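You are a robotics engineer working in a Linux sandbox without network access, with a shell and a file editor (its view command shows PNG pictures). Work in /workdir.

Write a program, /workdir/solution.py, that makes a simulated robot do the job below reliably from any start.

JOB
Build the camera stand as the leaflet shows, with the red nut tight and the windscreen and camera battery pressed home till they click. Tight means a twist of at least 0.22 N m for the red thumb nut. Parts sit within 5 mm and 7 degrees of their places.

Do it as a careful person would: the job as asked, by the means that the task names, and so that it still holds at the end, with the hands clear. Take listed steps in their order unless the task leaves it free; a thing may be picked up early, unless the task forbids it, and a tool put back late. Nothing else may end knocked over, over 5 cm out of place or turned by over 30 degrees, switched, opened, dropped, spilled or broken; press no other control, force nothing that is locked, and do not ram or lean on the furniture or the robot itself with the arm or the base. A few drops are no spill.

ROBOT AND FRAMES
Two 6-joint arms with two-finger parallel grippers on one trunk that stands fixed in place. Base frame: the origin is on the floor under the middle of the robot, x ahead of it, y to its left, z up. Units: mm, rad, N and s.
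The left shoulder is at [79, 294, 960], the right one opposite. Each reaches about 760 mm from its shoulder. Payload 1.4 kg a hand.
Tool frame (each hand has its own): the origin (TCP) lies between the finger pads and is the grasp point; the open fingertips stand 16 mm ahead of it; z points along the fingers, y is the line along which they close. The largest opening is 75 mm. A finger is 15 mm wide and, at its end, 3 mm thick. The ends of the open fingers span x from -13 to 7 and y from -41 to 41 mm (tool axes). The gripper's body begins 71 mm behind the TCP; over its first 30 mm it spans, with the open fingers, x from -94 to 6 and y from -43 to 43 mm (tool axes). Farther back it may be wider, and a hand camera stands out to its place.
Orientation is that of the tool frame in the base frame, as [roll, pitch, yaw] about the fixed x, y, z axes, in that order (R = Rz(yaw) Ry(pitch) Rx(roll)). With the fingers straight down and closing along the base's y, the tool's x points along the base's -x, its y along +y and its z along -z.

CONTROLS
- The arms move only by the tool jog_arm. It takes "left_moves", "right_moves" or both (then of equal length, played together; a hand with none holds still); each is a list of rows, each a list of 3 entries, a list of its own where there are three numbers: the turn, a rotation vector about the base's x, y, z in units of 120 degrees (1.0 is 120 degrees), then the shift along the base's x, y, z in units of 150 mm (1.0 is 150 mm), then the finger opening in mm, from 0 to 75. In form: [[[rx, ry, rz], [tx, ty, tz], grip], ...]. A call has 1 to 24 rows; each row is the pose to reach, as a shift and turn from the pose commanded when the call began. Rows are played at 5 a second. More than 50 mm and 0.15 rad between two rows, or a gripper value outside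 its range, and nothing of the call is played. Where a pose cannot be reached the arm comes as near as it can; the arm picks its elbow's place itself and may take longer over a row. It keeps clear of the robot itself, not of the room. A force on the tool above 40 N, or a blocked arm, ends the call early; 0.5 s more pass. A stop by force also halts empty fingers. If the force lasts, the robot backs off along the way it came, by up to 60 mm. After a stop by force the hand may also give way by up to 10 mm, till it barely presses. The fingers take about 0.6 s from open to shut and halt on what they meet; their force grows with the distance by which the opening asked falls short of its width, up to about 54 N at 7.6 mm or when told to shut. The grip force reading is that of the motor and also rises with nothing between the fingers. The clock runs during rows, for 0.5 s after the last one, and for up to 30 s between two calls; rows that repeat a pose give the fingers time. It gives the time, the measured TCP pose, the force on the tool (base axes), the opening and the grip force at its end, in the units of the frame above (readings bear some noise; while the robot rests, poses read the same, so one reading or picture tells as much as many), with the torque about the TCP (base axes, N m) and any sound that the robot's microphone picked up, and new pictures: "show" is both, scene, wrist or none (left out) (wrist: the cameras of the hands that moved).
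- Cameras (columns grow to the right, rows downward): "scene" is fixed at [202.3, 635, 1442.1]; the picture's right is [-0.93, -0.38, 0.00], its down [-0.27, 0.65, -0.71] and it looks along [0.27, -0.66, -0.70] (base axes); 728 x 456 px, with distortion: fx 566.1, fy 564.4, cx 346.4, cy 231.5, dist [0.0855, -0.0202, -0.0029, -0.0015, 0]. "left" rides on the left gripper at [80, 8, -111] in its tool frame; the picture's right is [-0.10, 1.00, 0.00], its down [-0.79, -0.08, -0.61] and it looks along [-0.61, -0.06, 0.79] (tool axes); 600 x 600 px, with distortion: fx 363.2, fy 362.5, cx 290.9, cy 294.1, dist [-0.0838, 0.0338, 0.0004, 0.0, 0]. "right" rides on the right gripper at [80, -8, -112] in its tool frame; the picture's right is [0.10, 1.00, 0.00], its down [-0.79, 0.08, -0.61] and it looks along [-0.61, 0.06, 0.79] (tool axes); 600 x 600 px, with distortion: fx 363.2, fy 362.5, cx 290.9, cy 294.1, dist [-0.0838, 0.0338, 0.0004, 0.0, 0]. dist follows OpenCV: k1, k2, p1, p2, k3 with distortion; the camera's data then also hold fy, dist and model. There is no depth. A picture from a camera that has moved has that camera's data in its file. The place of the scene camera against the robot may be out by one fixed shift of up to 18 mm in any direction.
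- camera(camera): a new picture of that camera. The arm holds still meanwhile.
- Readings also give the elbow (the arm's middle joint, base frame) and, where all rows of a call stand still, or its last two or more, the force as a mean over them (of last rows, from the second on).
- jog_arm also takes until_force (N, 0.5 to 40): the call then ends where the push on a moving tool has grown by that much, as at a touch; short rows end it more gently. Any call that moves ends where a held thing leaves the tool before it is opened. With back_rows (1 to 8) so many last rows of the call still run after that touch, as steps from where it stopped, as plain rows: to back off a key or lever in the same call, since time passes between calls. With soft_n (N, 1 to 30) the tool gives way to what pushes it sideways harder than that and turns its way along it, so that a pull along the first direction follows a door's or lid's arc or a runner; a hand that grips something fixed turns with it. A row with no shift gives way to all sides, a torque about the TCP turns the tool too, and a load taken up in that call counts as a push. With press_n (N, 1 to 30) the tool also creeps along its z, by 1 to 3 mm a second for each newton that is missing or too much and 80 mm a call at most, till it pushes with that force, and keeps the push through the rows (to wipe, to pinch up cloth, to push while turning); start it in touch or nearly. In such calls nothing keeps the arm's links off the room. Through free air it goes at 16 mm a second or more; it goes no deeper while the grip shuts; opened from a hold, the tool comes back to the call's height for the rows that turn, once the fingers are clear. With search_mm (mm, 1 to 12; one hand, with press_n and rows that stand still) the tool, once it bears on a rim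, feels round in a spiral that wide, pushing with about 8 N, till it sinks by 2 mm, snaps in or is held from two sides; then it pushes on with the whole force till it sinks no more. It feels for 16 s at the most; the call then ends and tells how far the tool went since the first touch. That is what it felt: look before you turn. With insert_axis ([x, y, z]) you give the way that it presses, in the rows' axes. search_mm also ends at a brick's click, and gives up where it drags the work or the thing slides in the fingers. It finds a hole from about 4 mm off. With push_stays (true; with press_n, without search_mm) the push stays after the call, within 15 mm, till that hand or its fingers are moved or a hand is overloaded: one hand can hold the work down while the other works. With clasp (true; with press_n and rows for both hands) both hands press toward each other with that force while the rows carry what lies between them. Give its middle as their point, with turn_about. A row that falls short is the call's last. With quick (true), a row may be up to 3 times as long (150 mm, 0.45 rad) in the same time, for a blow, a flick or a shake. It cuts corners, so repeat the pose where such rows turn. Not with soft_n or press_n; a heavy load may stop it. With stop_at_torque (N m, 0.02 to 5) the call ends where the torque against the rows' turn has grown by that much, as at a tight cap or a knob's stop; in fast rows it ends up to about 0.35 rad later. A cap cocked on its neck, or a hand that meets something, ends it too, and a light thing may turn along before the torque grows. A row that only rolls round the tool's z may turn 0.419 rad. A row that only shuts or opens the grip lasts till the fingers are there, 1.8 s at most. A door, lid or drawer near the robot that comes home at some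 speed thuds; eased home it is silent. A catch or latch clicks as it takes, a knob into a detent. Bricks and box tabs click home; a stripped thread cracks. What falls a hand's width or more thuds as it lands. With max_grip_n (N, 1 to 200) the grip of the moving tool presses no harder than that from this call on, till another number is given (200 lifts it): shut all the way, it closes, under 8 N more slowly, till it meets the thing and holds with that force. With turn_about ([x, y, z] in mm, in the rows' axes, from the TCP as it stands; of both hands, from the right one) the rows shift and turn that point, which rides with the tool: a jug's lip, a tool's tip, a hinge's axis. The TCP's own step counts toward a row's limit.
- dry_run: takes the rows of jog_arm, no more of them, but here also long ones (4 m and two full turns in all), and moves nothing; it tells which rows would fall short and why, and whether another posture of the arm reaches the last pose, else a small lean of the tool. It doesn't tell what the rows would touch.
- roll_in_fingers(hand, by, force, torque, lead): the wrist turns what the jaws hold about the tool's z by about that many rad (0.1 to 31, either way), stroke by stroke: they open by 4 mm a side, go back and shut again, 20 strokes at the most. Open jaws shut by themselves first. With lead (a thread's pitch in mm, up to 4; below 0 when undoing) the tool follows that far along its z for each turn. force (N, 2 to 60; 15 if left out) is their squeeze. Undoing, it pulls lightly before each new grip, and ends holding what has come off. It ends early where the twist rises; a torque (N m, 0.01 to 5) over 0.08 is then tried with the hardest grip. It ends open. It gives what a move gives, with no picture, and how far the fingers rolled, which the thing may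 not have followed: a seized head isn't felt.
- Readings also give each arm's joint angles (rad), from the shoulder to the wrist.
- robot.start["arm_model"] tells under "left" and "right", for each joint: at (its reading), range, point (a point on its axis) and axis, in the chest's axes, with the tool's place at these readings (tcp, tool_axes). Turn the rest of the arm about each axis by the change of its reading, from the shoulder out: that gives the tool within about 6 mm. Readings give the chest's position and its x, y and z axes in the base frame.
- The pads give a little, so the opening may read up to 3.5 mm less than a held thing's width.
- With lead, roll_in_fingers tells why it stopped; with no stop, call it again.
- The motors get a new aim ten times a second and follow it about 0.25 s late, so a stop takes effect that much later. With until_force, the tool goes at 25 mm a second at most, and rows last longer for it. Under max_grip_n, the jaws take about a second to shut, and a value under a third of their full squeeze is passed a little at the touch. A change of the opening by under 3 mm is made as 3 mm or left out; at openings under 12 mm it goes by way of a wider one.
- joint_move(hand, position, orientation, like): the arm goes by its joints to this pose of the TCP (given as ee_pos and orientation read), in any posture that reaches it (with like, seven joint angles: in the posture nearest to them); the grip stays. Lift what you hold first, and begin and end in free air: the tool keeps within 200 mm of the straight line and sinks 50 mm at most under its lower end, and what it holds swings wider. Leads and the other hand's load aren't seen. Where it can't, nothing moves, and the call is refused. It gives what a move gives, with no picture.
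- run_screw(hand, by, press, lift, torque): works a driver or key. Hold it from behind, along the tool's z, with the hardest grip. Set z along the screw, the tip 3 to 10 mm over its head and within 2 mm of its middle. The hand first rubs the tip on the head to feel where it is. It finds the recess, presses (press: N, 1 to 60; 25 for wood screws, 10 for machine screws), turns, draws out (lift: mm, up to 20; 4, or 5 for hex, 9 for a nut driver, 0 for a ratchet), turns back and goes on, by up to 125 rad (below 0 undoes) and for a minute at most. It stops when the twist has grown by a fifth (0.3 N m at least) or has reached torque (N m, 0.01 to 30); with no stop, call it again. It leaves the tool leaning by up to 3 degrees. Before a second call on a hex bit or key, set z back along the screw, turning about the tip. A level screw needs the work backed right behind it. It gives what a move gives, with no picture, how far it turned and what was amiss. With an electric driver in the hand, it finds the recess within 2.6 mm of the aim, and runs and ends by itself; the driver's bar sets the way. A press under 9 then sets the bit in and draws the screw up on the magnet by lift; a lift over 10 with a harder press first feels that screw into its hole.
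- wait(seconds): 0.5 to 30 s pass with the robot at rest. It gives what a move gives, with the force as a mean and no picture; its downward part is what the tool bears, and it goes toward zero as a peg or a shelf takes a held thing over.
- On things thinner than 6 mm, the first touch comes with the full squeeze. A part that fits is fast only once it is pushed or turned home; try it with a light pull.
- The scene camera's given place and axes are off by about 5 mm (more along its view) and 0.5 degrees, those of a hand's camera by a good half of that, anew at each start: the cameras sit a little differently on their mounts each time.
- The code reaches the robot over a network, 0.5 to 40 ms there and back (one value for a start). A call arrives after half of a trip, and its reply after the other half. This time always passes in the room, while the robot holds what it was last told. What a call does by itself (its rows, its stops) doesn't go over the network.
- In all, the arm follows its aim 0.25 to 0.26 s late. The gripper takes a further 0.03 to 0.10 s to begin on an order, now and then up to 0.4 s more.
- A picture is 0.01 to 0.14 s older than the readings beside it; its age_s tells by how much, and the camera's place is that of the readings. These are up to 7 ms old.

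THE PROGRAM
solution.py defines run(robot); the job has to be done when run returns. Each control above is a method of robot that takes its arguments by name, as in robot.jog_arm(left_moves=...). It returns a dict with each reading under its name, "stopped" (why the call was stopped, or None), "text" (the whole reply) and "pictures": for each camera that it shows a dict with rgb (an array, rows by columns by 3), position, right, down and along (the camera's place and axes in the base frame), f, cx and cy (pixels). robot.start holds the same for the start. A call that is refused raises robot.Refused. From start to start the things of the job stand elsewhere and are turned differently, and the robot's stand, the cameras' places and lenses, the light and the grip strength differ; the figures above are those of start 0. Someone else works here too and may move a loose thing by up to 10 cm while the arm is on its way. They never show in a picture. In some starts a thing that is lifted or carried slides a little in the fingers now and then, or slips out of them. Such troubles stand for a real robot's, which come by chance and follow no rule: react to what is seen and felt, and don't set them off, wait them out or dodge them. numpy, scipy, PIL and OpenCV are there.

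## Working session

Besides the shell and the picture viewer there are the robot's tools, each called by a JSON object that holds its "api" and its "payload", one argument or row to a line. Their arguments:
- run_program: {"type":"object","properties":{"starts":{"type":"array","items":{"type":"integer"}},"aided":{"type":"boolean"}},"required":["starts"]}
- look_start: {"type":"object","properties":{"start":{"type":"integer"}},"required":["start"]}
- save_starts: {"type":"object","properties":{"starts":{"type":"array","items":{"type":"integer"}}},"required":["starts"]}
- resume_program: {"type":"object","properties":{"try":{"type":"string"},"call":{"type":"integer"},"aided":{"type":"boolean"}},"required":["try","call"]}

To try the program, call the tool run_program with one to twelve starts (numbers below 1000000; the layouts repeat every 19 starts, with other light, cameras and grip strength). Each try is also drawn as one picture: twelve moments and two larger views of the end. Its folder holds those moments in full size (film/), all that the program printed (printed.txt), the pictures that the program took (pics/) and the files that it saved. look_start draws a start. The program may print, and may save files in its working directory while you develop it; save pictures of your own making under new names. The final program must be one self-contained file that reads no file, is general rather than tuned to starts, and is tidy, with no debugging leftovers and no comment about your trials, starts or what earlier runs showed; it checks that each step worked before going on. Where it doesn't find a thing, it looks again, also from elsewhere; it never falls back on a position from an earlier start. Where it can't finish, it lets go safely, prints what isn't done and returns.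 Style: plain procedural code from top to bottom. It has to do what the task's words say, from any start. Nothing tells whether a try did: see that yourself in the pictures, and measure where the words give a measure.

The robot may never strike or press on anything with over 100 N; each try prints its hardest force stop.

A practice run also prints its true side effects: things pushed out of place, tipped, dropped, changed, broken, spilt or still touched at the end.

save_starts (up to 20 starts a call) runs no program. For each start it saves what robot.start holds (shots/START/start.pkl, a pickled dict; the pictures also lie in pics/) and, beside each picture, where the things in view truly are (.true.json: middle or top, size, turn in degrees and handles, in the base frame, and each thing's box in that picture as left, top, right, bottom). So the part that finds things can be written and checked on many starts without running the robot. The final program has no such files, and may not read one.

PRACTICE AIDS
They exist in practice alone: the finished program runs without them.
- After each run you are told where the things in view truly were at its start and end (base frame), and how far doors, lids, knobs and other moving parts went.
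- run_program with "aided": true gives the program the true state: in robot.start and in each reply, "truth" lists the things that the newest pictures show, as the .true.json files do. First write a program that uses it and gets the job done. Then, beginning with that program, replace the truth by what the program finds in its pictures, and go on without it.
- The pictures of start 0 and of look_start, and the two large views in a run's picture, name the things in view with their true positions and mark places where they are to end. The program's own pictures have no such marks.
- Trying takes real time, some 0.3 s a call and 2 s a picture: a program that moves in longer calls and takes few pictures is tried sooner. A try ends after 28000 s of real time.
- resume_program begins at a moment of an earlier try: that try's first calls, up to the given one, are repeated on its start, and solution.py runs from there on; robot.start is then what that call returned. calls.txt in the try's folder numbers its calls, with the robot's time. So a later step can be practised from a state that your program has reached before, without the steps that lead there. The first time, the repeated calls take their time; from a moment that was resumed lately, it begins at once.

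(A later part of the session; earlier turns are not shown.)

```bash
cd /workdir && cat src/k_fitting.py src/z_run.py dev.py mk.py
```

```text
# ---------------------------------------------------------------- putting the parts in

def watch(job, hand, name):
    """Sets the free hand's camera to see the seat from aside, if it can; gives the hands that see it."""
    S, watcher, tool = PARTS[name], job.hands[OTHER[hand.name]], tool_pose(hand)
    entry = raised(seat_of(job, name), S.depth)
    sight = unit((tool @ hand.mount)[:3, 3] - entry[:3, 3])
    later = [arm_solids(hand, postures_for(hand, T)[0], WIDEST)
             for T in (raised(tool, -S.depth - 10), backed(raised(tool, -S.depth - 10), APPROACH))]
    try:
        travel(job, watcher, viewpoint(
            job, watcher, carry(entry, np.vstack([ring(8, 6, 3), ring(8, 6, 15)])), (190, 230, 280),
            lambda back: 2.5 * np.abs(back @ sight) + 2 * np.abs(back[:, 2] - 0.42), (name,), sum(later, [])), WIDEST)
    except Trouble:
        park(job, watcher)
        return [hand]
    return [hand, watcher]


def with_base(name, spread):
    return ({PARTS[name].base: SEATED} if PARTS[name].base in PARTS else {}) | {name: spread}


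def misfit(job, hands, name, height):
    """Sees how the held part stands to its seat; gives the tool pose that has it so far above, and the step to that."""
    b, S, hand = job.things[name], PARTS[name], hands[0]
    views, bodies = observe(job, hands, with_base(name, IN_HAND))
    if not bodies[name].good:
        raise Trouble(f"the {name} does not show in the {hand.name} hand")
    pose = place_of(job, b)
    goal = raised(nearest_turn(S, seat_of(job, name), pose), height)
    return goal @ inv(b.pose), apart(pose, goal)


def line_up(job, hands, name):
    """Brings the held part just over its seat's mouth; gives the tool pose in which it would be home."""
    hand, b, height = hands[0], job.things[name], PARTS[name].depth + 5
    for tolerance in (0.7, 0.9, 1.2, np.inf):
        pose, step = misfit(job, hands, name, height)
        if max(np.linalg.norm(step[:2]), abs(step[2]) / 4, size(step)[1] / 2) < tolerance:
            return raised(pose, -height)
        home_in(job, hand, pose, b.pose[:3, 3])


def shake(job, hand, tip, radius):
    """Circles and twists a little about the commanded pose, so that a part pressed on a rim slips in."""
    lever, aim = frame(tip), hand.aim
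    play(job, hand, [shove(aim @ lever, np.sin(t) * np.r_[radius * np.cos(7 * t), radius * np.sin(7 * t), 0, 0, 0,
                                                        0.05 * np.sin(5 * t)]) @ inv(lever)
                     for t in np.linspace(0, np.pi, 24)])


def clicked(job):
    return "snap" in job.heard or "click" in job.heard


def ease_off(job, hand):
    play(job, hand, steps_to(hand.aim, apart(hand.aim, hand.read), 4, 0.03))


def sink(job, hand, home):
    """Lowers the held part into its seat, shaking it on the rim and leaning on it inside; gives the height left."""
    S, tip = PARTS[hand.load], job.things[hand.load].pose[:3, 3]

    def height():
        return carry(tool_pose(hand), tip)[2] - carry(home, tip)[2]

    start, slack, top = tool_pose(hand), apart(hand.read, hand.aim), height()
    now, force, shakes, job.heard = top, 0, [2, 3.5], ""
    snaps_in = S.clicks and not S.give
    for _ in range(30):
        goal = max(now - (4 if force else 11), S.slack - 2)
        aim = leaning(hand, shove(reading_at(hand, raised(start, goal - top)), slack), tip, force)
        play(job, hand, steps_to(hand.aim, apart(hand.aim, aim), 2, 0.02) + [aim] * 2)
        before, now = now, height()
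        if clicked(job) or now < S.slack + 1.5 + force / 3 and not snaps_in:
            break
        if before - now > 2:
            continue
        if now < S.rim - 3 or not force:
            force += 2
        elif shakes:
            shake(job, hand, tip, shakes.pop(0))
            now = height()
        else:
            break
        if force > S.push or hand.force[2] > 30:
            break
    if force:
        ease_off(job, hand)
    return now


def is_seated(job, name):
    S = PARTS[name]
    return not differ(S, job.things[name].pose, seat_of(job, name), *((5, 9) if name in job.fast else S.play))


def height_in_seat(job, name):
    """How far a part that stands in its seat is from home; inf if it is held, stands askew or lies elsewhere."""
    b, seat = job.things[name], seat_of(job, name)
    step = apart(seat, nearest_turn(b.shape, b.pose, seat))
    inside = np.linalg.norm(step[:2]) < 5 and -8 < step[2] < b.shape.rim - 2 and size(step)[1] < 9
    return step[2] if inside and b.hand is None else np.inf


def inspect(job, hands, name):
    """Sees where a part that was let go has come to rest, if need be from elsewhere."""
    if not observe(job, hands, with_base(name, SETTLING))[1][name].good:
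        hunt(job, name)


def put_in(job, name):
    """Brings the held part into its seat and lets it go."""
    b, S = job.things[name], PARTS[name]
    hand = job.hands[b.hand]
    park(job, job.hands[OTHER[hand.name]])
    travel(job, hand, raised(seat_of(job, name), S.depth + 20) @ inv(b.pose))
    hands = watch(job, hand, name)
    for _ in range(3):
        home = line_up(job, hands, name)
        if sink(job, hand, home) < S.rim - 4:
            break
        glide(job, hand, raised(home, S.depth + 14), 4)
    else:
        raise Trouble(f"the {name} does not enter its seat")
    if clicked(job):
        job.fast.add(name)
    if -misfit(job, hands, name, 0)[1][2] > S.rim - 2:
        raise Trouble(f"the {name} slid in the fingers instead of entering its seat")
    let_go(job, hand)
    inspect(job, hands, name)


def press_home(job, name):
    """Presses on a part's top with the shut fingertips, harder and harder, till it clicks."""
    b, S, tip = job.things[name], PARTS[name], np.array([5.6, 0, FINGERTIP])
    top = frame(carry(b.pose, S.corners[:, 2].max() * Z))
    tools = np.array([top @ spin(Z, heading) @ spin(Y, 180 - tilt) @ frame(-tip)
                      for heading in range(-90, 91, 10) for tilt in range(10, 61, 5)])
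    costs = {side: tool_costs(hand, tools, np.zeros(len(tools)), 25, obstacles(job, hand, (name,), False), 0)
             + np.linalg.norm(twists(hand, postures_for(hand, tools), tip)[:, 3:], axis=1) / 40
             for side, hand in job.hands.items()}
    hand = job.hands[min(HANDS, key=lambda side: costs[side].min())]
    if costs[hand.name].min() == np.inf:
        raise Trouble(f"the {name} cannot be pressed home")
    pose = tools[costs[hand.name].argmin()]
    park(job, job.hands[OTHER[hand.name]])
    travel(job, hand, raised(pose, 20), 0)
    observe(job, [hand], with_base(name, SETTLING))
    pose = frame(carry(b.pose, S.corners[:, 2].max() * Z)) @ inv(top) @ pose
    home_in(job, hand, raised(pose, 3), tip)
    spot, base, job.heard = carry(reading_at(hand, pose), tip), hand.aim, ""
    for force in range(2, 36 if S.clicks else 10, 3):
        miss = spot - carry(hand.read, tip)
        base = frame(miss * [0.5, 0.5, 0]) @ raised(base, carry(hand.read, tip)[2] - 2 - carry(base, tip)[2])
        aim = leaning(hand, base, tip, force)
        stopped = play(job, hand, steps_to(hand.aim, apart(hand.aim, aim), 2, 0.03) + [aim] * 3, may_stop=True)
        if clicked(job) or stopped or hand.force[2] > 33:
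            break
    if clicked(job) or hand.force[2] > 28:
        job.fast.add(name)
    ease_off(job, hand)
    glide(job, hand, raised(tool_pose(hand), 25), 6)
    inspect(job, [hand], name)


TIGHT, NUT_PITCH = 0.38, 1.0
NUT_GRIP, NUT_TIP, NUT_OPENING = 16.0, np.array([0, 0, FINGERTIP - 6]), 43.0


def round_nut(centre, tilt, headings):
    return np.array([frame(centre) @ spin(Z, heading) @ spin(Y, 180 - tilt) @ frame(-NUT_TIP) for heading in headings])


def widest_stroke(job):
    """The hand, its tilt and the headings, clockwise, that let it turn the nut farthest in one stroke."""
    centre, headings, best = carry(seat_of(job, "nut"), NUT_GRIP * Z), np.arange(120, -121, -6), (0,)
    for hand, tilt in product(job.hands.values(), (35, 40, 45, 50, 55)):
        tools = round_nut(centre, tilt, headings)
        free = tool_costs(hand, tools, np.full(len(tools), 33.0), 7, obstacles(job, hand, ("nut",), False), 10) < np.inf
        for stretch in np.split(np.arange(len(free)), np.flatnonzero(~free)):
            stretch = stretch[free[stretch]]
            stretch = stretch[max(0, len(stretch) - 19) // 2:][:19]
            if len(stretch) - abs(tilt - 44) / 10 > best[0]:
                best = len(stretch) - abs(tilt - 44) / 10, hand, tilt, headings[stretch]
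    if best[0] < 5:
        raise Trouble("no hand has room to turn the nut")
    return best[1:]


def twist_on(hand):
    return (hand.torque - np.cross(hand.read[:3, :3] @ NUT_TIP / 1000, hand.force))[2]


def screw_down(job):
    """Turns the nut stroke by stroke, at last in small steps, till it takes well over the twist that is asked."""
    b, spread = job.things["nut"], (0.5, 0.5, 2, 1, 1, 8)
    hand, tilt, headings = widest_stroke(job)
    park(job, job.hands[OTHER[hand.name]])
    travel(job, hand, backed(round_nut(carry(b.pose, NUT_GRIP * Z), tilt, headings)[0], 30), NUT_OPENING)
    observe(job, [hand], {"nut": spread, "post": SEATED})
    glide(job, hand, round_nut(carry(b.pose, NUT_GRIP * Z), tilt, headings)[0], 5)
    idle, near, twist = [0.15], False, 0
    for stroke in range(int(3600 / np.ptp(headings))):
        poses = [reading_at(hand, T) for T in round_nut(carry(b.pose, NUT_GRIP * Z), tilt, headings)]
        hand.grip = 0
        if near:
            set_grip(job, hand, 0, max_grip_n=200)
            for pose in poses[1:]:
                play(job, hand, [pose] * 3)
                twist = twist_on(hand) - np.median(idle)
                if twist > TIGHT:
                    break
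        else:
            near = play(job, hand, [hand.aim, *poses[1:], poses[-1]], may_stop=True, max_grip_n=25, stop_at_torque=0.15)
            idle.append(twist_on(hand))
            near = near or idle[-1] > np.median(idle) + 0.12
        held = 28 < hand.width < 36
        if near:
            play(job, hand, [hand.read])
        if twist > TIGHT or not held:
            break
        hand.grip, k = NUT_OPENING, np.argmin([size(apart(hand.read, T))[1] for T in poses])
        play(job, hand, [hand.aim, *poses[k::-1], poses[0]], max_grip_n=200)
        b.pose = raised(b.pose, NUT_PITCH * (headings[k] - headings[0]) / 360)
        if stroke % 5 == 4:
            observe(job, [hand], {"nut": spread, "post": SEATED, "arm": SETTLING})
    hand.held_width = 34
    back_off(job, hand)
    observe(job, [hand], {"nut": spread, "post": SEATED, "arm": SETTLING})
    if not (held and twist > TIGHT):
        raise Trouble("the nut does not come tight")
    job.fast.add("nut")


def bring_home(job, name):
    """Picks a part up, changes the grasp till it suits the seat, and puts the part in."""
    b = job.things[name]
    for _ in range(6):
        if b.hand is None:
            pick_up(job, name)
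        (cost,), (turned,) = seating_costs(job, name, present_grasp(job, name))[b.hand]
        if cost < np.inf:
            b.pose = b.pose @ inv(turned)
            return put_in(job, name)
        regrasp(job, name)
    raise Trouble(f"the {name} does not come to lie well in a hand")


# ---------------------------------------------------------------- the job

ATTEMPTS = 7


def survey(job):
    """Finds the cameras' places on the hands, the kit and all the parts."""
    for hand in job.hands.values():
        hand.kit = frame((450, 50, 745))
        hand.mount = fit_mount(hand, view(job.robot.start["pictures"][hand.name], hand.name))[1]
    job.things["unknown"] = body(solid([*LOW_THINGS.pieces, box(30, 190, 50, 300, 0, 192)]), np.eye(4))
    views = []
    park(job, job.hands["right"])
    for name, spots in (("left", ((-110, 150), (50, 280))), ("right", ((-120, -130), (0, -320), (130, -100)))):
        views.append(find_kit(job, name))
        hand = job.hands[name]
        if name == "left":
            job.hands["right"].kit = hand.kit
        for spot in spots:
            travel(job, hand, viewpoint(job, hand, square(30, 30, 75, spot), (270, 320, 370), from_above))
            views.append(look(job, hand))
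        park(job, hand)
    del job.things["unknown"]
    for name in ("post", "microphone", "diffuser", "nut", "arm", "windscreen", "battery", "lamp", "camera"):
        found = search(job, name, views, holder_poses(PARTS[name]))
        if found:
            adopt(job, name, found)
        else:
            attempt(job, hunt, name, views)
    return views


def attempt(job, step, *arguments):
    """Does a step and tells whether it went through."""
    try:
        step(job, *arguments)
        return True
    except (Trouble, job.robot.Refused) as trouble:
        print(f"{step.__name__}: {trouble}")
        return False


def get_clear(job, hand):
    """Takes a hand out of what it was doing: a loaded one rises, an empty one opens and draws back."""
    ease_off(job, hand)
    if hand.load:
        glide(job, hand, raised(tool_pose(hand), PARTS[hand.load].depth + 15), 5)
    elif clearance(hand, posture(hand)[None], obstacles(job, hand), hand.width)[0] < 12 or hand.grip == 0:
        hand.held_width = hand.width
        back_off(job, hand)


def put_aside(job, hand):
    """Lays the held part down on a free spot: on one of its sides if the hand can do that, else as it hangs."""
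    name, b = hand.load, job.things[hand.load]
    S, hanging = b.shape, frame(R=place_of(job, b)[:3, :3])
    hanging = frame(-carry(hanging, S.middle) * [1, 1, 0] - carry(hanging, S.corners)[:, 2].min() * Z) @ hanging
    tools = np.array([raised(frame(spot), height) @ turned @ rest @ T @ inv(b.pose)
                      for height in (3, 10, 25) for rest, turns in [*[(rest, S.turns) for rest in S.rests], (hanging, [np.eye(4)])]
                      for spot in free_spots(job, name, 6) for turned in about_z(12) for T in turns]).reshape(-1, 4, 4)
    costs = tool_costs(hand, tools, np.full(len(tools), hand.held_width), 30, None, 10)
    for k in np.flatnonzero(costs < np.inf):
        if tool_costs(hand, tools[k:k + 1], np.array([hand.held_width]), 30, obstacles(job, hand, (), False), 10) < np.inf:
            park(job, job.hands[OTHER[hand.name]])
            travel(job, hand, raised(tools[k], 30))
            glide(job, hand, raised(tools[k], -2), 4)
            return let_go(job, hand)
    raise Trouble(f"there is no place to lay the {name} down")


def recover(job, name, tries):
    """Frees the hands after trouble and finds out anew where the part is."""
    for hand in sorted(job.hands.values(), key=lambda hand: hand.load is not None):
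        hand.shunned.append(tool_pose(hand))
        attempt(job, get_clear, hand)
    for hand in job.hands.values():
        if hand.load and (not attempt(job, check_hold, hand) or tries % 2 == 0 and PARTS[name].firm):
            put_aside(job, hand)
    if not any(hand.load for hand in job.hands.values()):
        hunt(job, name)


def mount(job, name, tries):
    """Does what is left to do for one part and checks the outcome."""
    S = PARTS[name]
    if tries:
        recover(job, name, tries)
    elif name not in job.things:
        hunt(job, name)
    if height_in_seat(job, name) == np.inf or tries % 3 == 2 and name != "nut" and not is_seated(job, name):
        job.fast.discard(name)
        bring_home(job, name)
    height = height_in_seat(job, name)
    if height < np.inf and name == "nut":
        screw_down(job)
    elif height < np.inf and (name not in job.fast if S.clicks else height > S.play[0] - 1):
        press_home(job, name)
    if not is_seated(job, name) or S.clicks and name not in job.fast:
        raise Trouble(f"the {name} does not sit in its place")
    job.done.add(name)
    for hand in job.hands.values():
        hand.shunned = []


def build(job):
    for name in PARTS:
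        if name not in job.done and not any(attempt(job, mount, name, tries) for tries in range(ATTEMPTS)):
            raise Trouble(f"giving up on the {name}")


def run(robot):
    job = SimpleNamespace(robot=robot, hands={name: new_hand(name, robot.start) for name in HANDS},
                          things={}, lost={}, fast=set(), done=set(), heard="")
    if attempt(job, survey):
        attempt(job, build)
    for hand in job.hands.values():
        if len(job.done) < len(PARTS):
            attempt(job, get_clear, hand)
        if hand.load:
            attempt(job, put_aside, hand)
    for hand in job.hands.values():
        attempt(job, park, hand)
    left = [name for name in PARTS if name not in job.done]
    print("Not done: " + ", ".join(left) if left else "The camera stand is built.")


# ======== practice only ========
import pickle, time, traceback, os, base64, sys
np.set_printoptions(precision=1, suppress=True, linewidth=220)
LOGF = open("log.txt", "w", buffering=1)
DEV = SimpleNamespace(calls=0, time=0, job=None, n=0, depth=0, views=[], last=None)
def say(*a): print(f"[{DEV.calls} {DEV.time:.0f}s]" + " " * DEV.depth, *a, file=LOGF)
def short(s): return "(%.1f %.1f %.1f|%.1f %.1f %.1f)" % (*s[:3], *np.degrees(s[3:6]))
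class Spy:
    def __init__(s, robot): s.r = robot; s.start = robot.start; s.Refused = robot.Refused
    def __getattr__(s, k):
        f = getattr(s.r, k)
        def g(**kw):
            r = f(**kw); DEV.calls += 1; DEV.time = r.get("time", DEV.time); DEV.last = r
            if k != "camera":
                extra = [l for l in r["text"].split("\n") if not l.startswith(("left_", "right_", "chest", "time", "left joints", "right joints"))]
                opts = {a: b for a, b in kw.items() if not a.endswith("_moves")}
                h = "left" if "left_moves" in kw or kw.get("hand") == "left" else "right"
                if extra or r["stopped"]:
                    say("   >", k, h, opts, "F", r.get(h + "_wrist_force"), "T", r.get(h + "_wrist_torque"), "w", r.get(h + "_width"), r.get(h + "_gripper_force"), "|", extra)
            return r
        return g
def traced(name, tell):
    f = globals()[name]
    def g(*a, **k):
        say(name, tell(*a, **k)); DEV.depth += 0
        try: return f(*a, **k)
        finally: DEV.depth -= 1
    globals()[name] = g
def tilt_of(T): return "p%s tilt%.0f az%.0f" % (T[:3, 3], np.degrees(np.arccos(-T[2, 2])), np.degrees(np.arctan2(T[1, 2], T[0, 2])))
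traced("take", lambda job, hand, name, grasp, width, slant=np.eye(4): f"{name} {hand.name} w{width} slant{np.degrees(rotvec(slant)[0]):.0f} {tilt_of(place_of(job, job.things[name]) @ grasp)} grasp {grasp[:3, 3]} {grasp[:3, 2]}")
traced("put_in", lambda job, name: f"{name} {tilt_of(seat_of(job, name) @ inv(job.things[name].pose))}")
traced("set_down", lambda job, hand, pose: f"{pose[:3, 3]}")
traced("hand_over", lambda job, giver, grasp, width, meeting: f"{tilt_of(meeting @ inv(job.things[giver.load].pose))}")
traced("let_go", lambda job, hand: f"F {hand.force} slack {short(apart(hand.read, hand.aim))}")
_play = play
PLAYS = open("plays.pkl", "wb")
def play(job, hand, poses, *a, **k):
    try: return _play(job, hand, poses, *a, **k)
    finally:
        pickle.dump(dict(call=DEV.calls, hand=hand.name, aim=hand.aim, last=poses[-1], read=hand.read, force=hand.force, torque=hand.torque, load=hand.load, width=hand.width,
                         joints=DEV.last.get(hand.name + "_joint angles"), still=len(poses) > 1 and np.allclose(poses[-1], poses[-2])), PLAYS); PLAYS.flush()
_view = view
def view(picture, hand):
    V = _view(picture, hand); V.raw = picture["rgb"]; V.pic = {k: v for k, v in picture.items() if k != "rgb"}
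    return V
def draw(V, items, centre, half, px=260):
    c = pixels(V, np.array(centre, float)); hw = half * 363 / np.linalg.norm(lens_pose(V)[:3, 3] - centre); sc = px / (2 * hw)
    up = pixels(V, np.array(centre, float) + Z) - c; a = np.degrees(np.arctan2(up[0], -up[1]))
    A = cv2.getRotationMatrix2D((float(c[0]), float(c[1])), a, sc); A[:, 2] += px / 2 - c
    im = cv2.warpAffine((255 * (V.raw[:, :, ::-1] / 255.) ** 0.7).astype(np.uint8), A, (px, px), flags=cv2.INTER_CUBIC)
    for S, T in items:
        i = edges_in_sight(V, S, T, [(o.shape, body_pose(V, o), 1) for o in V.robot])[::2]
        for u in pixels(V, carry(T, S.P[i])) @ A[:, :2].T + A[:, 2]: cv2.circle(im, (int(u[0] * 8), int(u[1] * 8)), 4, (255, 0, 255), -1, cv2.LINE_AA, 3)
    return im
def keep_view(V, job, tag):
    DEV.n += 1
    things = {n: (b.hand, b.pose, place_of(job, b)) for n, b in job.things.items() if n in PARTS}
    pickle.dump(dict(pic=dict(V.pic, rgb=cv2.imencode(".png", V.raw)[1]), hand=V.hand, tool=V.tool, mount=V.mount, doubt=V.doubt, things=things, white=V.white, tag=tag,
                     robot=[(o.hand, o.pose, [(p["low"], p["high"]) for p in o.shape.pieces]) for o in V.robot]), open("v%03d.pkl" % DEV.n, "wb"))
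_observe = observe
def observe(job, hands, spreads):
    before = [tool_pose(h) for h in hands]
    views, bodies = _observe(job, hands, spreads)
    ims = []
    for V in views:
        keep_view(V, job, list(spreads))
        poses = [(b.shape, next(W.tool for W in views if W.hand == b.hand) @ b.pose if b.hand else b.pose) for b in bodies.values()][::-1]
        S, T = poses[0]
        ims.append(draw(V, poses, carry(T, S.middle) if len(views) == 1 else (T[:3, 3] * 2 + carry(T, S.middle)) / 3, min(S.radius + 15, 60)))
    cv2.imwrite("o%03d.jpg" % DEV.n, np.hstack(ims))
    say(f"o{DEV.n:03d}", " ".join(f"{V.hand[0]} kit{V.share:.2f} {short(apart(T, V.tool))}" for V, T in zip(views, before)), " ".join(f"{n} {b.share:.2f}/{b.seen} {short(b.went)}" for n, b in bodies.items()))
    return views, bodies
_misfit = misfit
def misfit(job, hands, name, height):
    pose, step = _misfit(job, hands, name, height); say("misfit", height, short(step), "F", hands[0].force); return pose, step
_home_in = home_in
def home_in(job, hand, pose, tip, **k):
    c = DEV.calls; _home_in(job, hand, pose, tip, **k); say("home_in", DEV.calls - c, short(apart(tool_pose(hand) @ frame(tip), pose @ frame(tip))))
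_sink = sink
def sink(job, hand, home):
    c = DEV.calls; r = _sink(job, hand, home); say("sink", DEV.calls - c, "reached %.1f" % r, short(apart(home, tool_pose(hand))), "F", hand.force); return r
_leaning = leaning
def leaning(hand, pose, tip, force):
    if force: say("  lean", force, "tip", carry(tool_pose(hand), tip), "F", hand.force)
    return _leaning(hand, pose, tip, force)
_twist_on = twist_on
def twist_on(hand):
    t = _twist_on(hand); say("  twist %.2f w %.1f" % (t, hand.width)); return t
traced("press_home", lambda job, name: name)
traced("hunt", lambda job, name, views=(): name)
traced("put_aside", lambda job, hand: hand.load)
_adopt = adopt
def adopt(job, name, found):
    _adopt(job, name, found); b = found[0]; say("  adopt", name, carry(b.pose, b.shape.middle), "up", b.pose[2, :3], "%.2f %.2f %d" % (b.share, b.match, b.seen), [round(float(b.score)) for b in found[:3]])
_look_at = look_at
def look_at(job, points, *a):
    V = _look_at(job, points, *a); keep_view(V, job, "look_at"); say("  look_at v%03d" % DEV.n, V.hand, points.mean(0), "kit %.2f" % V.share); return V
def attempt(job, step, *arguments):
    try:
        step(job, *arguments); return True
    except (Trouble, job.robot.Refused) as trouble:
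        say("TROUBLE", *[f"{f.name}:{f.lineno}" for f in traceback.extract_tb(sys.exc_info()[2]) if f.name != "g"][1:], repr(trouble)); print(f"[{DEV.calls}] {trouble}"[:110]); return False
_hollow_match = hollow_match; DEV.hollow = []
def hollow_match(V, S, pose):
    h = _hollow_match(V, S, pose); DEV.hollow.append(round(float(h), 1)); return h
_make_sure = make_sure
def make_sure(job, name):
    b = job.things[name]; r = [round(float(s)) for s, _ in b.rivals]; T = b.pose; c = DEV.calls; _make_sure(job, name); say("make_sure", name, r, DEV.hollow, "calls", DEV.calls - c, "changed", differ(b.shape, T, b.pose, 6, 25))
traced("shake", lambda job, hand, tip, radius: f"{radius} slack {short(apart(hand.read, hand.aim))} F {hand.force}")
def snapshot(job, tag):
    state = dict(hands=job.hands, things={n: {k: v for k, v in vars(b).items() if k != "shape"} for n, b in job.things.items() if n in PARTS}, calls=DEV.calls, n=DEV.n,
                 more={k: v for k, v in vars(job).items() if k not in ("robot", "hands", "things", "views")})
    pickle.dump(state, open(f"state_{tag}.pkl", "wb")); say("STATE", tag, DEV.calls)
_mount = mount
def mount(job, name, tries):
    snapshot(job, name + (str(tries) if tries else "")); _mount(job, name, tries + RESUMED.pop(name, 0))
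    say("DONE", name, "offset %.1f mm %.1f deg" % offset(PARTS[name], job.things[name].pose, seat_of(job, name)))
    if name == STOP_AFTER: raise SystemExit
RESUMED = {}
_survey = survey
def survey(job):
    DEV.job = job
    if STATE is None:
        views = _survey(job)
        for V in views: keep_view(V, job, "survey")
        say("survey", " ".join("%.2f" % V.share for V in views), "missing", [n for n in PARTS if n not in job.things])
        return views
    st = pickle.loads(base64.b64decode(STATE))
    job.hands = st["hands"]; job.things = {n: SimpleNamespace(shape=PARTS[n], **d) for n, d in st["things"].items()}; vars(job).update(st["more"]); DEV.calls = st["calls"]; DEV.n = st["n"]
    if FROM[-1].isdigit(): RESUMED[FROM[:-1]] = int(FROM[-1])
_run = run
def run(robot):
    t = time.time()
    try: _run(Spy(robot)); snapshot(DEV.job, 'end')
    except SystemExit: snapshot(DEV.job, 'end')
    except Exception:
        say(*[f"{f.name}:{f.lineno}" for f in traceback.extract_tb(sys.exc_info()[2])], repr(sys.exc_info()[1])); print(repr(sys.exc_info()[1]))
        if DEV.job: snapshot(DEV.job, "end")
    say("END real %.0f s" % (time.time() - t))
STATE, FROM, STOP_AFTER = None, None, None
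"""python mk.py [stop=NAME] [from=RUN:NAME] [add=file]  -> solution.py (practice build) and lib.py"""
import sys,glob,base64,pickle
o=dict(a.split('=') for a in sys.argv[1:])
src=''.join(open(f).read() for f in sorted(glob.glob('src/*.py')));open('lib.py','w').write(src)
if 'final' in o: open('solution.py','w').write(src);sys.exit()
s=src+open('dev.py').read()
if 'stop' in o: s+=f'STOP_AFTER={o["stop"]!r}\n'
if 'from' in o:
    run,name=o['from'].split(':');f=glob.glob(f'runs/{run}*/state_{name}.pkl')[0];d=open(f,'rb').read()
    s+=f'STATE={base64.b64encode(d)!r}\nFROM={name!r}\n';print('resume',f.split('/')[1],'call',pickle.loads(d)['calls'])
if 'add' in o: s+=open(o['add']).read()
open('solution.py','w').write(s);compile(s,'solution.py','exec')
```

```bash
cd /workdir && W=200 ./lg 028 "TROUBLE|DONE|END|hunt|hand_over|set_down|put_aside|Error|leant|thud|out of reach"
```

```text
== 028_start20
[26 68s] hand_over p[-165.6 -196.1  162.5] tilt57 az93
[59 128s] DONE lamp offset 0.5 mm 0.6 deg
[89 179s] DONE diffuser offset 0.6 mm 2.4 deg
[119 228s] DONE microphone offset 2.3 mm 0.3 deg
[168 319s] DONE windscreen offset 1.2 mm 1.0 deg
[215 406s] DONE post offset 0.5 mm 0.8 deg
[241 445s] DONE arm offset 2.0 mm 4.2 deg
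[325 752s] DONE nut offset 1.3 mm 1.9 deg
[356 801s] DONE camera offset 0.3 mm 0.5 deg
[394 865s] DONE battery offset 1.7 mm 2.2 deg
[396 876s] END real 646 s
== 028_start21
[25 65s] hand_over p[-85.9 -14.2 214.1] tilt81 az-60
[57 120s] DONE lamp offset 1.4 mm 2.0 deg
[90 181s] DONE diffuser offset 1.1 mm 1.0 deg
[123 232s] DONE microphone offset 2.1 mm 0.2 deg
[163 306s] DONE windscreen offset 0.9 mm 1.5 deg
[210 393s] DONE post offset 0.9 mm 0.7 deg
[237 438s] DONE arm offset 2.1 mm 3.8 deg
[326 755s] DONE nut offset 1.4 mm 1.6 deg
[351 792s] DONE camera offset 0.5 mm 1.5 deg
[361 811s] set_down [-138.2  -45.7    5.5]
[375 835s] set_down [-138.2  -45.7    5.5]
[389 854s] set_down [-138.2  -45.7    5.5]
[431 919s] DONE battery offset 1.7 mm 6.3 deg
[433 929s] END real 685 s
== 028_start22
[27 70s] hand_over p[-132.6   92.1  168.5] tilt53 az-87
[42 104s] hand_over p[-170.3  -49.8  129.2] tilt41 az94
[55 136s] hand_over p[-136.   -54.1  108.4] tilt56 az-126
[68 162s] hand_over p[-170.9  -49.4  129.5] tilt43 az95
[81 192s] hand_over p[-136.3  -53.   109.1] tilt56 az-126
[94 218s] hand_over p[-170.9  -49.7  130.2] tilt43 az95
[107 248s] TROUBLE mount:2283 mount:2133 bring_home:2039 Trouble('the lamp does not come to lie well in a hand')
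[111 252s] hand_over p[-136.4  -53.   108.9] tilt56 az-126
[124 278s] hand_over p[-171.1  -48.9  130.1] tilt43 az95
[138 306s] hand_over p[-135.5  -52.7  108.6] tilt56 az-125
[179 373s] DONE lamp offset 0.8 mm 0.5 deg
[189 396s] hand_over p[-107.  -241.1   86.8] tilt61 az-98
[222 453s] DONE diffuser offset 0.7 mm 1.3 deg
[255 506s] DONE microphone offset 0.6 mm 0.5 deg
[298 594s] DONE windscreen offset 3.2 mm 3.1 deg
[325 644s] TROUBLE mount:2283 mount:2133 bring_home:2037 put_in:1920 misfit:2242 misfit:1820 Trouble('the post does not show in the left hand')
[349 681s] DONE post offset 0.6 mm 0.2 deg
[357 700s] hand_over p[-128.6  -87.9   57.4] tilt45 az-63
[389 755s] DONE arm offset 2.6 mm 3.8 deg
[476 1059s] DONE nut offset 0.6 mm 2.4 deg
[483 1072s] set_down [-70. 160.   0.]
[516 1126s] DONE camera offset 0.4 mm 0.3 deg
[525 1145s] set_down [-130.   -76.5    5.5]
[540 1178s] set_down [-78.2 125.7   5.5]
[554 1209s] set_down [-70.  123.5   5.5]
[594 1274s] DONE battery offset 1.8 mm 2.5 deg
[597 1288s] END real 899 s
== 028_start25
[26 66s] hand_over p[ -86.9 -209.   138.2] tilt78 az-81
[66 134s] DONE lamp offset 1.0 mm 0.1 deg
[95 184s] TROUBLE mount:2283 mount:2140 Trouble('the diffuser does not sit in its place')
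[97 186s] hunt diffuser
[103 201s] DONE diffuser offset 0.2 mm 0.9 deg
[130 245s] DONE microphone offset 2.2 mm 0.4 deg
[179 337s] DONE windscreen offset 2.0 mm 3.2 deg
[204 378s] DONE post offset 0.8 mm 0.5 deg
[231 426s] DONE arm offset 2.0 mm 3.8 deg
[319 742s] DONE nut offset 1.5 mm 2.3 deg
[342 778s] DONE camera offset 0.5 mm 0.5 deg
[352 797s] set_down [-138.2  -45.7    5.5]
[366 827s] set_down [-90.  123.5   5.5]
[410 903s] DONE battery offset 1.3 mm 1.5 deg
[413 914s] END real 653 s
== 028_start27
[19 38s] hunt lamp
[32 96s] hand_over p[-104.7 -185.3  157.3] tilt86 az77
[65 154s] DONE lamp offset 0.5 mm 1.0 deg
[69 166s] TROUBLE mount:2283 mount:2133 bring_home:2033 pick_up:1727 take:1666 glide:844 reading_at:838 Trouble("a pose is out of the left arm's reach")
[71 168s] hunt diffuser
[80 194s] TROUBLE mount:2283 mount:2133 bring_home:2033 pick_up:1727 take:1666 glide:844 reading_at:838 Trouble("a pose is out of the left arm's reach")
[82 195s] hunt diffuser
[95 224s] hand_over p[-105.4  -88.6  110.1] tilt64 az46
[131 286s] TROUBLE mount:2283 mount:2140 Trouble('the diffuser does not sit in its place')
[133 287s] hunt diffuser
[140 304s] DONE diffuser offset 2.3 mm 1.7 deg
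[177 360s] DONE microphone offset 2.2 mm 0.3 deg
[226 456s] DONE windscreen offset 3.7 mm 3.3 deg
[258 507s] DONE post offset 0.7 mm 0.3 deg
[267 528s] hand_over p[-132.3 -154.1   72.1] tilt57 az-72
[299 589s] DONE arm offset 2.8 mm 4.3 deg
[389 896s] DONE nut offset 1.7 mm 2.7 deg
[415 934s] DONE camera offset 0.4 mm 0.9 deg
[459 1006s] DONE battery offset 2.2 mm 5.4 deg
[462 1016s] END real 749 s
== 028_start28
[19 37s] TROUBLE mount:2283 mount:2133 bring_home:2033 pick_up:1724 choose_pick:1591 Trouble('no grasp leads the lamp to its place')
[21 56s] hunt lamp
[25 66s] TROUBLE mount:2283 mount:2133 bring_home:2033 pick_up:1724 choose_pick:1591 Trouble('no grasp leads the lamp to its place')
[27 68s] hunt lamp
[31 75s] TROUBLE mount:2283 mount:2133 bring_home:2033 pick_up:1724 choose_pick:1591 Trouble('no grasp leads the lamp to its place')
[33 77s] hunt lamp
[37 85s] TROUBLE mount:2283 mount:2133 bring_home:2033 pick_up:1724 choose_pick:1591 Trouble('no grasp leads the lamp to its place')
[39 87s] hunt lamp
[43 95s] TROUBLE mount:2283 mount:2133 bring_home:2033 pick_up:1724 choose_pick:1591 Trouble('no grasp leads the lamp to its place')
[45 96s] hunt lamp
[49 104s] TROUBLE mount:2283 mount:2133 bring_home:2033 pick_up:1724 choose_pick:1591 Trouble('no grasp leads the lamp to its place')
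[51 106s] hunt lamp
[55 114s] TROUBLE mount:2283 mount:2133 bring_home:2033 pick_up:1724 choose_pick:1591 Trouble('no grasp leads the lamp to its place')
[55 114s] TROUBLE build:2149 Trouble('giving up on the lamp')
[58 120s] END real 120 s
== 028_start29
[24 62s] hand_over p[-112.8 -202.7   88.1] tilt59 az76
[57 126s] DONE lamp offset 0.3 mm 0.7 deg
[82 170s] DONE diffuser offset 1.2 mm 0.8 deg
[108 215s] DONE microphone offset 2.2 mm 0.4 deg
[149 295s] DONE windscreen offset 1.0 mm 2.6 deg
[199 384s] DONE post offset 1.0 mm 1.1 deg
[206 396s] hand_over p[-152.5  147.2   61. ] tilt48 az-75
[240 449s] DONE arm offset 1.7 mm 3.6 deg
[328 758s] DONE nut offset 2.8 mm 1.9 deg
[337 778s] TROUBLE mount:2283 mount:2133 bring_home:2037 put_in:1909 travel:933 play:2205 play:811 Trouble('the camera slipped out of the right hand')
[341 783s] hunt camera
[362 836s] set_down [-84.9 174.5  20. ]
[376 860s] set_down [-84.9 174.5  20. ]
[389 882s] set_down [-84.9 174.5  20. ]
[403 905s] set_down [-84.9 174.5  20. ]
[416 926s] set_down [-84.9 174.5  20. ]
[430 949s] set_down [-84.9 174.5  20. ]
[436 962s] TROUBLE mount:2283 mount:2133 bring_home:2039 Trouble('the camera does not come to lie well in a hand')
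[440 967s] hunt camera
[457 1004s] set_down [-110.  160.    0.]
[489 1058s] DONE camera offset 0.8 mm 1.2 deg
[499 1079s] set_down [-115.7   -8.2    5.5]
[542 1156s] DONE battery offset 1.9 mm 2.7 deg
[544 1166s] END real 828 s
== 028_start31
[25 64s] hand_over p[-86.8 155.  195.8] tilt75 az67
[61 126s] DONE lamp offset 0.8 mm 0.1 deg
[113 211s] TROUBLE mount:2283 mount:2140 Trouble('the diffuser does not sit in its place')
[115 212s] hunt diffuser
[123 236s] TROUBLE mount:2283 mount:2133 bring_home:2033 pick_up:1723 make_sure:2275 make_sure:1715 Trouble('the diffuser is not where it was')
[125 237s] hunt diffuser
[131 253s] TROUBLE mount:2283 mount:2133 bring_home:2033 pick_up:1723 make_sure:2275 make_sure:1715 Trouble('the diffuser is not where it was')
[133 255s] hunt diffuser
[162 380s] TROUBLE mount:2283 mount:2133 bring_home:2033 pick_up:1724 choose_pick:1591 Trouble('no grasp leads the diffuser to its place')
[164 394s] hunt diffuser
[172 416s] TROUBLE mount:2283 mount:2133 bring_home:2033 pick_up:1723 make_sure:2275 make_sure:1715 Trouble('the diffuser is not where it was')
[174 417s] hunt diffuser
[180 433s] TROUBLE mount:2283 mount:2133 bring_home:2033 pick_up:1724 choose_pick:1591 Trouble('no grasp leads the diffuser to its place')
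[182 438s] hunt diffuser
[213 560s] TROUBLE mount:2283 mount:2133 bring_home:2033 pick_up:1724 choose_pick:1591 Trouble('no grasp leads the diffuser to its place')
[213 560s] TROUBLE build:2149 Trouble('giving up on the diffuser')
[216 567s] END real 493 s
```

```bash
cd /workdir && awk '/DONE lamp/{f=1} f{print} /hunt diffuser/{c++; if(c==2) exit}' runs/028_start31/log.txt | cut -c1-210; cat om.py vw.py ed.py
```

```text
[61 126s] DONE lamp offset 0.8 mm 0.1 deg
[61 126s] STATE diffuser 61
[61 126s] make_sure diffuser [154] [] calls 0 changed False
[62 132s] take diffuser right w3.0 slant0 p[  29.8 -260.8   47.6] tilt45 az89 grasp [ 0.   5.4 47.4] [ 0.  -0.7 -0.7]
[64 136s] o023 r kit0.85 (-0.3 2.7 0.4|-0.1 0.0 0.0) diffuser 0.97/88 (0.0 -0.0 0.0|0.0 -0.0 -0.0)
[69 142s] o024 r kit0.82 (-0.1 0.3 -1.0|0.0 0.1 0.1) diffuser 0.86/121 (-0.0 0.0 -0.0|0.0 -0.2 0.0)
[69 142s] put_in diffuser p[ 54.8  69.7 120.7] tilt45 az90
[73 150s] o026 r kit0.77 (0.9 -0.9 0.3|-0.1 -0.1 -0.1) l kit0.91 (-0.3 -0.3 -0.2|-0.0 -0.0 -0.1) lamp 0.87/788 (0.0 0.1 0.0|0.1 -0.0 -0.1) diffuser 0.90/280 (0.1 0.1 -0.4|-0.0 -0.1 -0.3)
[73 150s] misfit 42 (3.7 -0.5 -7.9|-0.8 0.2 -3.3) F [3.  2.1 0.5]
[76 158s] home_in 3 (-0.9 -0.3 -3.1|-0.3 0.2 -0.0)
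[78 158s] o028 r kit0.79 (0.5 -0.2 0.6|0.1 -0.1 -0.0) l kit0.92 (-0.3 -0.1 -0.1|-0.0 0.0 -0.1) lamp 0.87/724 (0.0 -0.0 0.0|-0.0 -0.1 -0.0) diffuser 0.91/283 (0.1 -0.0 -0.3|-0.1 -0.0 0.0)
[78 158s] misfit 42 (-1.3 0.1 -3.3|-0.3 0.2 -0.3) F [ 0.5 -0.2  1.1]
[79 161s] home_in 1 (0.1 0.2 0.9|0.2 -0.1 -0.1)
[81 161s] o030 r kit0.83 (0.6 -0.5 0.4|0.0 -0.1 -0.0) l kit0.92 (-0.2 0.1 -0.1|-0.0 -0.0 -0.0) lamp 0.88/731 (-0.0 0.1 -0.0|0.0 0.0 0.0) diffuser 0.92/283 (0.1 0.1 -0.3|0.0 -0.1 -0.1)
[81 161s] misfit 42 (-0.1 -0.2 0.2|-0.1 0.4 -0.0) F [-1.7 -1.7  0.8]
[83 165s]   lean 2 tip [ 59.2  83.8 110. ] F [ 1.4 -0.2  8.4]
[84 166s] shake 2 slack (-5.3 -8.2 -10.2|-2.8 1.6 -0.7) F [-1.1 -0.8  3.6]
[85 172s]   lean 2 tip [ 59.5  83.2 110.6] F [6.  4.5 6.8]
[86 173s] shake 3.5 slack (-4.6 -8.6 -9.8|-2.5 1.7 -1.1) F [-5.2 -4.4  1. ]
[87 178s]   lean 2 tip [ 59.4  83.3 110.6] F [-5.2 -3.2  2.6]
[89 180s] sink 8 reached 36.7 (5.4 6.7 38.0|1.9 -1.4 0.6) F [4.7 4.1 1.7]
[92 182s] o032 r kit0.85 (-1.0 0.5 -0.5|-0.0 0.1 0.1) l kit0.92 (-0.0 0.1 0.1|0.0 -0.0 -0.0) lamp 0.88/746 (-0.2 0.0 0.1|0.0 0.0 -0.0) diffuser 0.91/285 (0.0 0.0 -0.5|0.0 -0.0 -0.1)
[92 182s] misfit 42 (0.4 1.8 -5.7|3.3 0.2 0.3) F [6.2 5.9 0.3]
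[95 190s] home_in 3 (-0.7 0.2 -2.1|0.0 0.1 0.2)
[97 190s] o034 r kit0.79 (-0.9 1.1 0.3|0.1 -0.0 0.1) l kit0.92 (-0.0 0.2 0.0|0.0 -0.0 -0.0) lamp 0.88/705 (0.0 -0.0 0.0|-0.0 -0.0 0.0) diffuser 0.89/284 (0.0 0.1 -0.5|0.0 -0.2 -0.0)
[97 190s] misfit 42 (-0.6 -0.2 -2.8|-0.2 0.3 0.1) F [1.3 0.7 1.3]
[100 196s]   lean 2 tip [ 55.5  85.4 106.9] F [-4.3 -4.2  7.5]
[101 197s]   lean 4 tip [ 55.7  84.1 108.1] F [-5.2 -4.2  3. ]
[102 199s]   lean 6 tip [ 55.2  83.7 108.1] F [5.3 3.7 6.2]
[103 200s]   lean 8 tip [ 55.5  81.7 106.5] F [3.3 2.5 8.1]
[104 202s]   lean 8 tip [ 51.8  74.6 100.6] F [-2.  -2.5  7.6]
[105 204s]   lean 8 tip [51.5 72.5 96.3] F [-1.8 -3.5 10.7]
[107 207s] sink 10 reached 15.1 (-3.3 -7.9 18.2|-1.3 1.1 -0.0) F [-6.7 -7.1  0.8]
[109 207s] o036 r kit0.83 (1.4 -1.2 0.6|0.0 -0.1 -0.1) l kit0.92 (-0.1 0.2 -0.1|0.0 -0.0 0.0) lamp 0.88/604 (0.3 -0.1 -0.0|-0.0 -0.2 -0.1) diffuser 0.82/233 (-0.0 0.1 -0.1|0.1 -0.0 -0.1)
[109 207s] misfit 0 (1.8 -11.1 -25.9|-28.7 1.3 2.6) F [-6.7 -7.1  0.8]
[109 207s] let_go F [-6.7 -7.1  0.8] slack (-0.6 1.1 -2.9|-0.1 -0.1 -0.1)
[113 211s] o038 r kit0.87 (-1.3 0.6 -0.8|-0.0 0.1 0.2) l kit0.92 (0.1 0.2 -0.0|-0.0 0.0 0.0) lamp 0.89/551 (0.0 0.1 0.1|0.2 -0.0 0.0) diffuser 0.75/305 (0.6 -0.0 -0.1|0.7 -0.8 -0.4)
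[113 211s] TROUBLE mount:2283 mount:2140 Trouble('the diffuser does not sit in its place')
[113 211s] STATE diffuser1 113
[115 212s] hunt diffuser
[118 222s]   look_at v039 left [55.6 76.3 99.7] kit 0.91
[118 222s]   adopt diffuser [ 55.1  72.6 105.2] up [0.  0.1 1. ] 0.96 0.97 110 [77, 70, 69]
[120 226s]   look_at v040 left [ 55.   71.5 100.4] kit 0.95
[120 226s]   adopt diffuser [  88.9 -465.6    5.9] up [-1.  -0.3 -0.1] 0.66 0.91 219 [90, 56]
[123 236s]   look_at v041 right [  93.6 -464.4    7. ] kit 0.86
[123 236s] TROUBLE mount:2283 mount:2133 bring_home:2033 pick_up:1723 make_sure:2275 make_sure:1715 Trouble('the diffuser is not where it was')
[123 236s] STATE diffuser2 123
[125 237s] hunt diffuser
import sys,glob,cv2,numpy as np
run=glob.glob(f'runs/{sys.argv[1]}*')[0];ims=[]
for n in sys.argv[2:]:
    im=cv2.imread(f'{run}/o{int(n):03d}.jpg');cv2.putText(im,n,(3,14),0,0.5,(0,255,255),1);ims+=np.hsplit(im,im.shape[1]//im.shape[0])
c=min(4,len(ims))
while len(ims)%c: ims.append(0*ims[0])
cv2.imwrite('tmp/m.png',np.vstack([np.hstack(ims[i:i+c]) for i in range(0,len(ims),c)]))
from lib import *
import pickle,glob,sys
np.set_printoptions(precision=2,suppress=True,linewidth=200)
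def load(run,n):
    d=pickle.load(open(glob.glob(f'runs/{run}*/v{n:03d}.pkl')[0],'rb'));raw=cv2.imdecode(d['pic']['rgb'],1)
    V=view(dict(d['pic'],rgb=raw),d['hand']);V.raw=raw;V.tool,V.mount,V.doubt,V.white,V.things,V.tag=d['tool'],d['mount'],d['doubt'],d['white'],d['things'],d['tag']
    V.robot=[body(solid([prism(a,b) for a,b in ps]),T,h) for h,T,ps in d['robot']]
    return V
def crop(V,centre,half,px=340,items=(),gamma=.7):
    centre=np.array(centre,float);c=pixels(V,centre);hw=half*363/np.linalg.norm(lens_pose(V)[:3,3]-centre);sc=px/(2*hw)
    up=pixels(V,centre+Z)-c;A=cv2.getRotationMatrix2D((float(c[0]),float(c[1])),np.degrees(np.arctan2(up[0],-up[1])),sc);A[:,2]+=px/2-c
    im=cv2.warpAffine((255*(V.raw[:,:,::-1]/255.)**gamma).astype(np.uint8),A,(px,px),flags=cv2.INTER_CUBIC)
    for S,T in items:
        i=edges_in_sight(V,S,T,[(o.shape,body_pose(V,o),1) for o in V.robot])[::2]
        for u in pixels(V,carry(T,S.P[i]))@A[:,:2].T+A[:,2]: cv2.circle(im,(int(u[0]*8),int(u[1]*8)),4,(255,0,255),-1,cv2.LINE_AA,3)
    return im
def sheet(ims,c=3):
    c=min(c,len(ims));ims=list(ims)
    while len(ims)%c: ims.append(0*ims[0])
    cv2.imwrite('tmp/m.png',np.vstack([np.hstack(ims[i:i+c]) for i in range(0,len(ims),c)]))
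if __name__=='__main__':
    sheet([cv2.resize(load(sys.argv[1],int(n)).raw[::-1,::-1,::-1],(400,400),interpolation=cv2.INTER_AREA) for n in sys.argv[2:]])
def sub(f,*pairs):
    f='/workdir/'+f;s=open(f).read()
    for a,b in zip(pairs[::2],pairs[1::2]):
        assert s.count(a)==1,(f,a,s.count(a));s=s.replace(a,b)
    open(f,'w').write(s)
def cut(f,a,b,new):
    f='/workdir/'+f;s=open(f).read();i=s.index(a);j=s.index(b,i) if b else len(s);open(f,'w').write(s[:i]+new+s[j:])
```

```bash
cd /workdir && python om.py 028_start31 30 34 36 38
```

```text
(no output)
```

View /workdir/tmp/m.png

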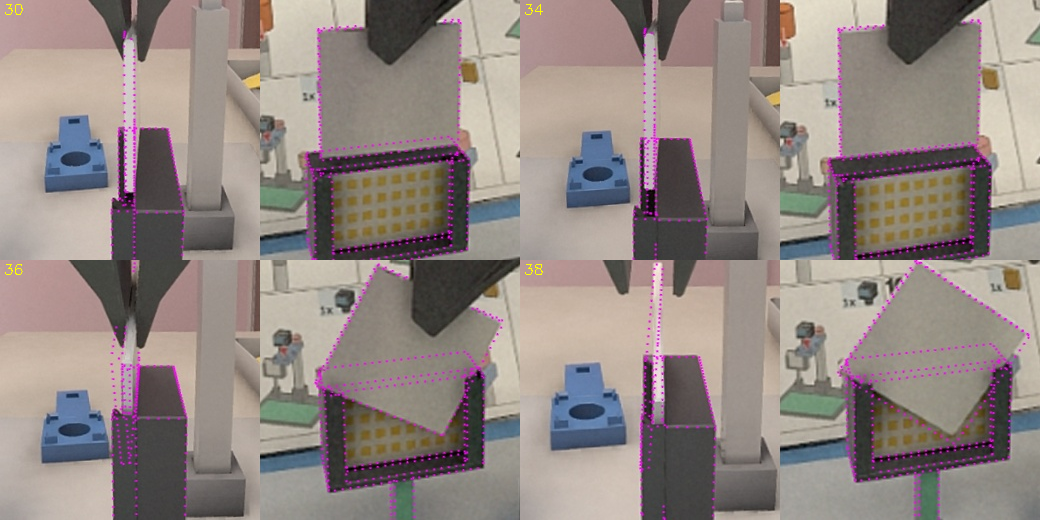

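```bash
cd /workdir && for d in runs/028*/ runs/027*/; do echo "== $d"; awk '/put_in diffuser/{f=1} /DONE diffuser|hunt diffuser/{f=0} f&&/put_in|misfit|lean|shake|sink|press_home/{print}' $d/log.txt | cut -c1-120 | awk '/misfit 42/{m=$0;next} {if(m)print m; m=""; print}'; done
```

```text
== runs/028_start20/
[68 148s] put_in diffuser p[ 49.5  76.2 124.6] tilt43 az1
[77 165s] misfit 42 (-0.0 0.8 -1.0|-0.0 0.1 -0.2) F [-3.8 -3.6 -1.5]
[81 173s]   lean 2 tip [55.4 76.6 88.1] F [-0.3 -0.1  1.8]
[83 175s] sink 6 reached 9.1 (-0.5 -1.1 8.5|0.1 -0.2 0.2) F [ 4.7  4.6 -0.1]
[85 175s] misfit 0 (-1.1 0.6 -8.0|0.5 -1.0 -0.9) F [ 4.7  4.6 -0.1]
== runs/028_start21/
[68 150s] put_in diffuser p[ 44.6  77.5 127.3] tilt53 az-2
[81 171s] misfit 42 (-0.4 0.2 0.3|-0.2 1.7 -1.5) F [ 0.1 -0.5  2.8]
[84 177s] sink 3 reached 9.3 (-1.4 -0.8 9.0|0.3 -1.6 1.4) F [-1.2  0.3  2.1]
[86 177s] misfit 0 (-2.0 0.7 -9.3|0.8 4.8 -2.5) F [-1.2  0.3  2.1]
== runs/028_start22/
[201 423s] put_in diffuser p[ 52.8  76.  119.1] tilt90 az-1
[213 443s] misfit 42 (-0.5 -0.4 0.9|-0.4 -0.1 0.1) F [-4.5 -6.6  2.5]
[216 450s] sink 3 reached 11.8 (0.8 -0.1 11.8|0.5 -0.1 -0.2) F [-5.  -7.7  4. ]
[218 450s] misfit 0 (1.0 -0.1 -12.0|-0.5 0.1 -0.2) F [-5.  -7.7  4. ]
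== runs/028_start25/
[76 156s] put_in diffuser p[ 46.3  75.8 126.8] tilt55 az1
[86 174s] misfit 42 (0.3 0.5 1.1|0.2 -0.2 -0.0) F [ 0.9 -0.4  2.3]
[89 181s] sink 3 reached 10.5 (-0.2 -0.4 10.6|-0.2 0.2 0.0) F [-0.  -0.2  2.5]
[91 181s] misfit 0 (-3.4 0.3 -10.6|0.1 7.5 2.4) F [-0.  -0.2  2.5]
== runs/028_start27/
[108 252s] put_in diffuser p[ 49.   75.8 119.2] tilt70 az1
[118 270s] misfit 42 (-0.5 0.3 -1.1|0.2 0.5 0.8) F [-0.1  0.9  2.4]
[123 279s]   lean 2 tip [60.1 75.3 88.9] F [-1.7  0.4  4.1]
[125 282s] sink 7 reached 8.8 (1.8 1.4 9.8|-0.0 -0.7 -0.7) F [-2.  -0.4  2.9]
[127 282s] misfit 0 (-5.0 -0.3 -9.3|0.1 6.9 -1.8) F [-2.  -0.4  2.9]
== runs/028_start28/
== runs/028_start29/
[65 144s] put_in diffuser p[ 46.2  76.3 126.7] tilt52 az-2
[73 159s] misfit 42 (-0.4 0.6 -2.7|-0.5 -1.0 -0.5) F [0.7 0.9 1.8]
[76 166s] sink 3 reached 12.5 (2.0 -1.1 12.7|0.4 1.1 0.4) F [-2.1 -2.3  1.5]
[78 166s] misfit 0 (-0.4 0.5 -12.0|-0.2 -0.9 -0.7) F [-2.1 -2.3  1.5]
== runs/028_start31/
[69 142s] put_in diffuser p[ 54.8  69.7 120.7] tilt45 az90
[81 161s] misfit 42 (-0.1 -0.2 0.2|-0.1 0.4 -0.0) F [-1.7 -1.7  0.8]
[83 165s]   lean 2 tip [ 59.2  83.8 110. ] F [ 1.4 -0.2  8.4]
[84 166s] shake 2 slack (-5.3 -8.2 -10.2|-2.8 1.6 -0.7) F [-1.1 -0.8  3.6]
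[85 172s]   lean 2 tip [ 59.5  83.2 110.6] F [6.  4.5 6.8]
[86 173s] shake 3.5 slack (-4.6 -8.6 -9.8|-2.5 1.7 -1.1) F [-5.2 -4.4  1. ]
[87 178s]   lean 2 tip [ 59.4  83.3 110.6] F [-5.2 -3.2  2.6]
[89 180s] sink 8 reached 36.7 (5.4 6.7 38.0|1.9 -1.4 0.6) F [4.7 4.1 1.7]
[97 190s] misfit 42 (-0.6 -0.2 -2.8|-0.2 0.3 0.1) F [1.3 0.7 1.3]
[100 196s]   lean 2 tip [ 55.5  85.4 106.9] F [-4.3 -4.2  7.5]
[101 197s]   lean 4 tip [ 55.7  84.1 108.1] F [-5.2 -4.2  3. ]
[102 199s]   lean 6 tip [ 55.2  83.7 108.1] F [5.3 3.7 6.2]
[103 200s]   lean 8 tip [ 55.5  81.7 106.5] F [3.3 2.5 8.1]
[104 202s]   lean 8 tip [ 51.8  74.6 100.6] F [-2.  -2.5  7.6]
[105 204s]   lean 8 tip [51.5 72.5 96.3] F [-1.8 -3.5 10.7]
[107 207s] sink 10 reached 15.1 (-3.3 -7.9 18.2|-1.3 1.1 -0.0) F [-6.7 -7.1  0.8]
[109 207s] misfit 0 (1.8 -11.1 -25.9|-28.7 1.3 2.6) F [-6.7 -7.1  0.8]
== runs/027_start12/
```

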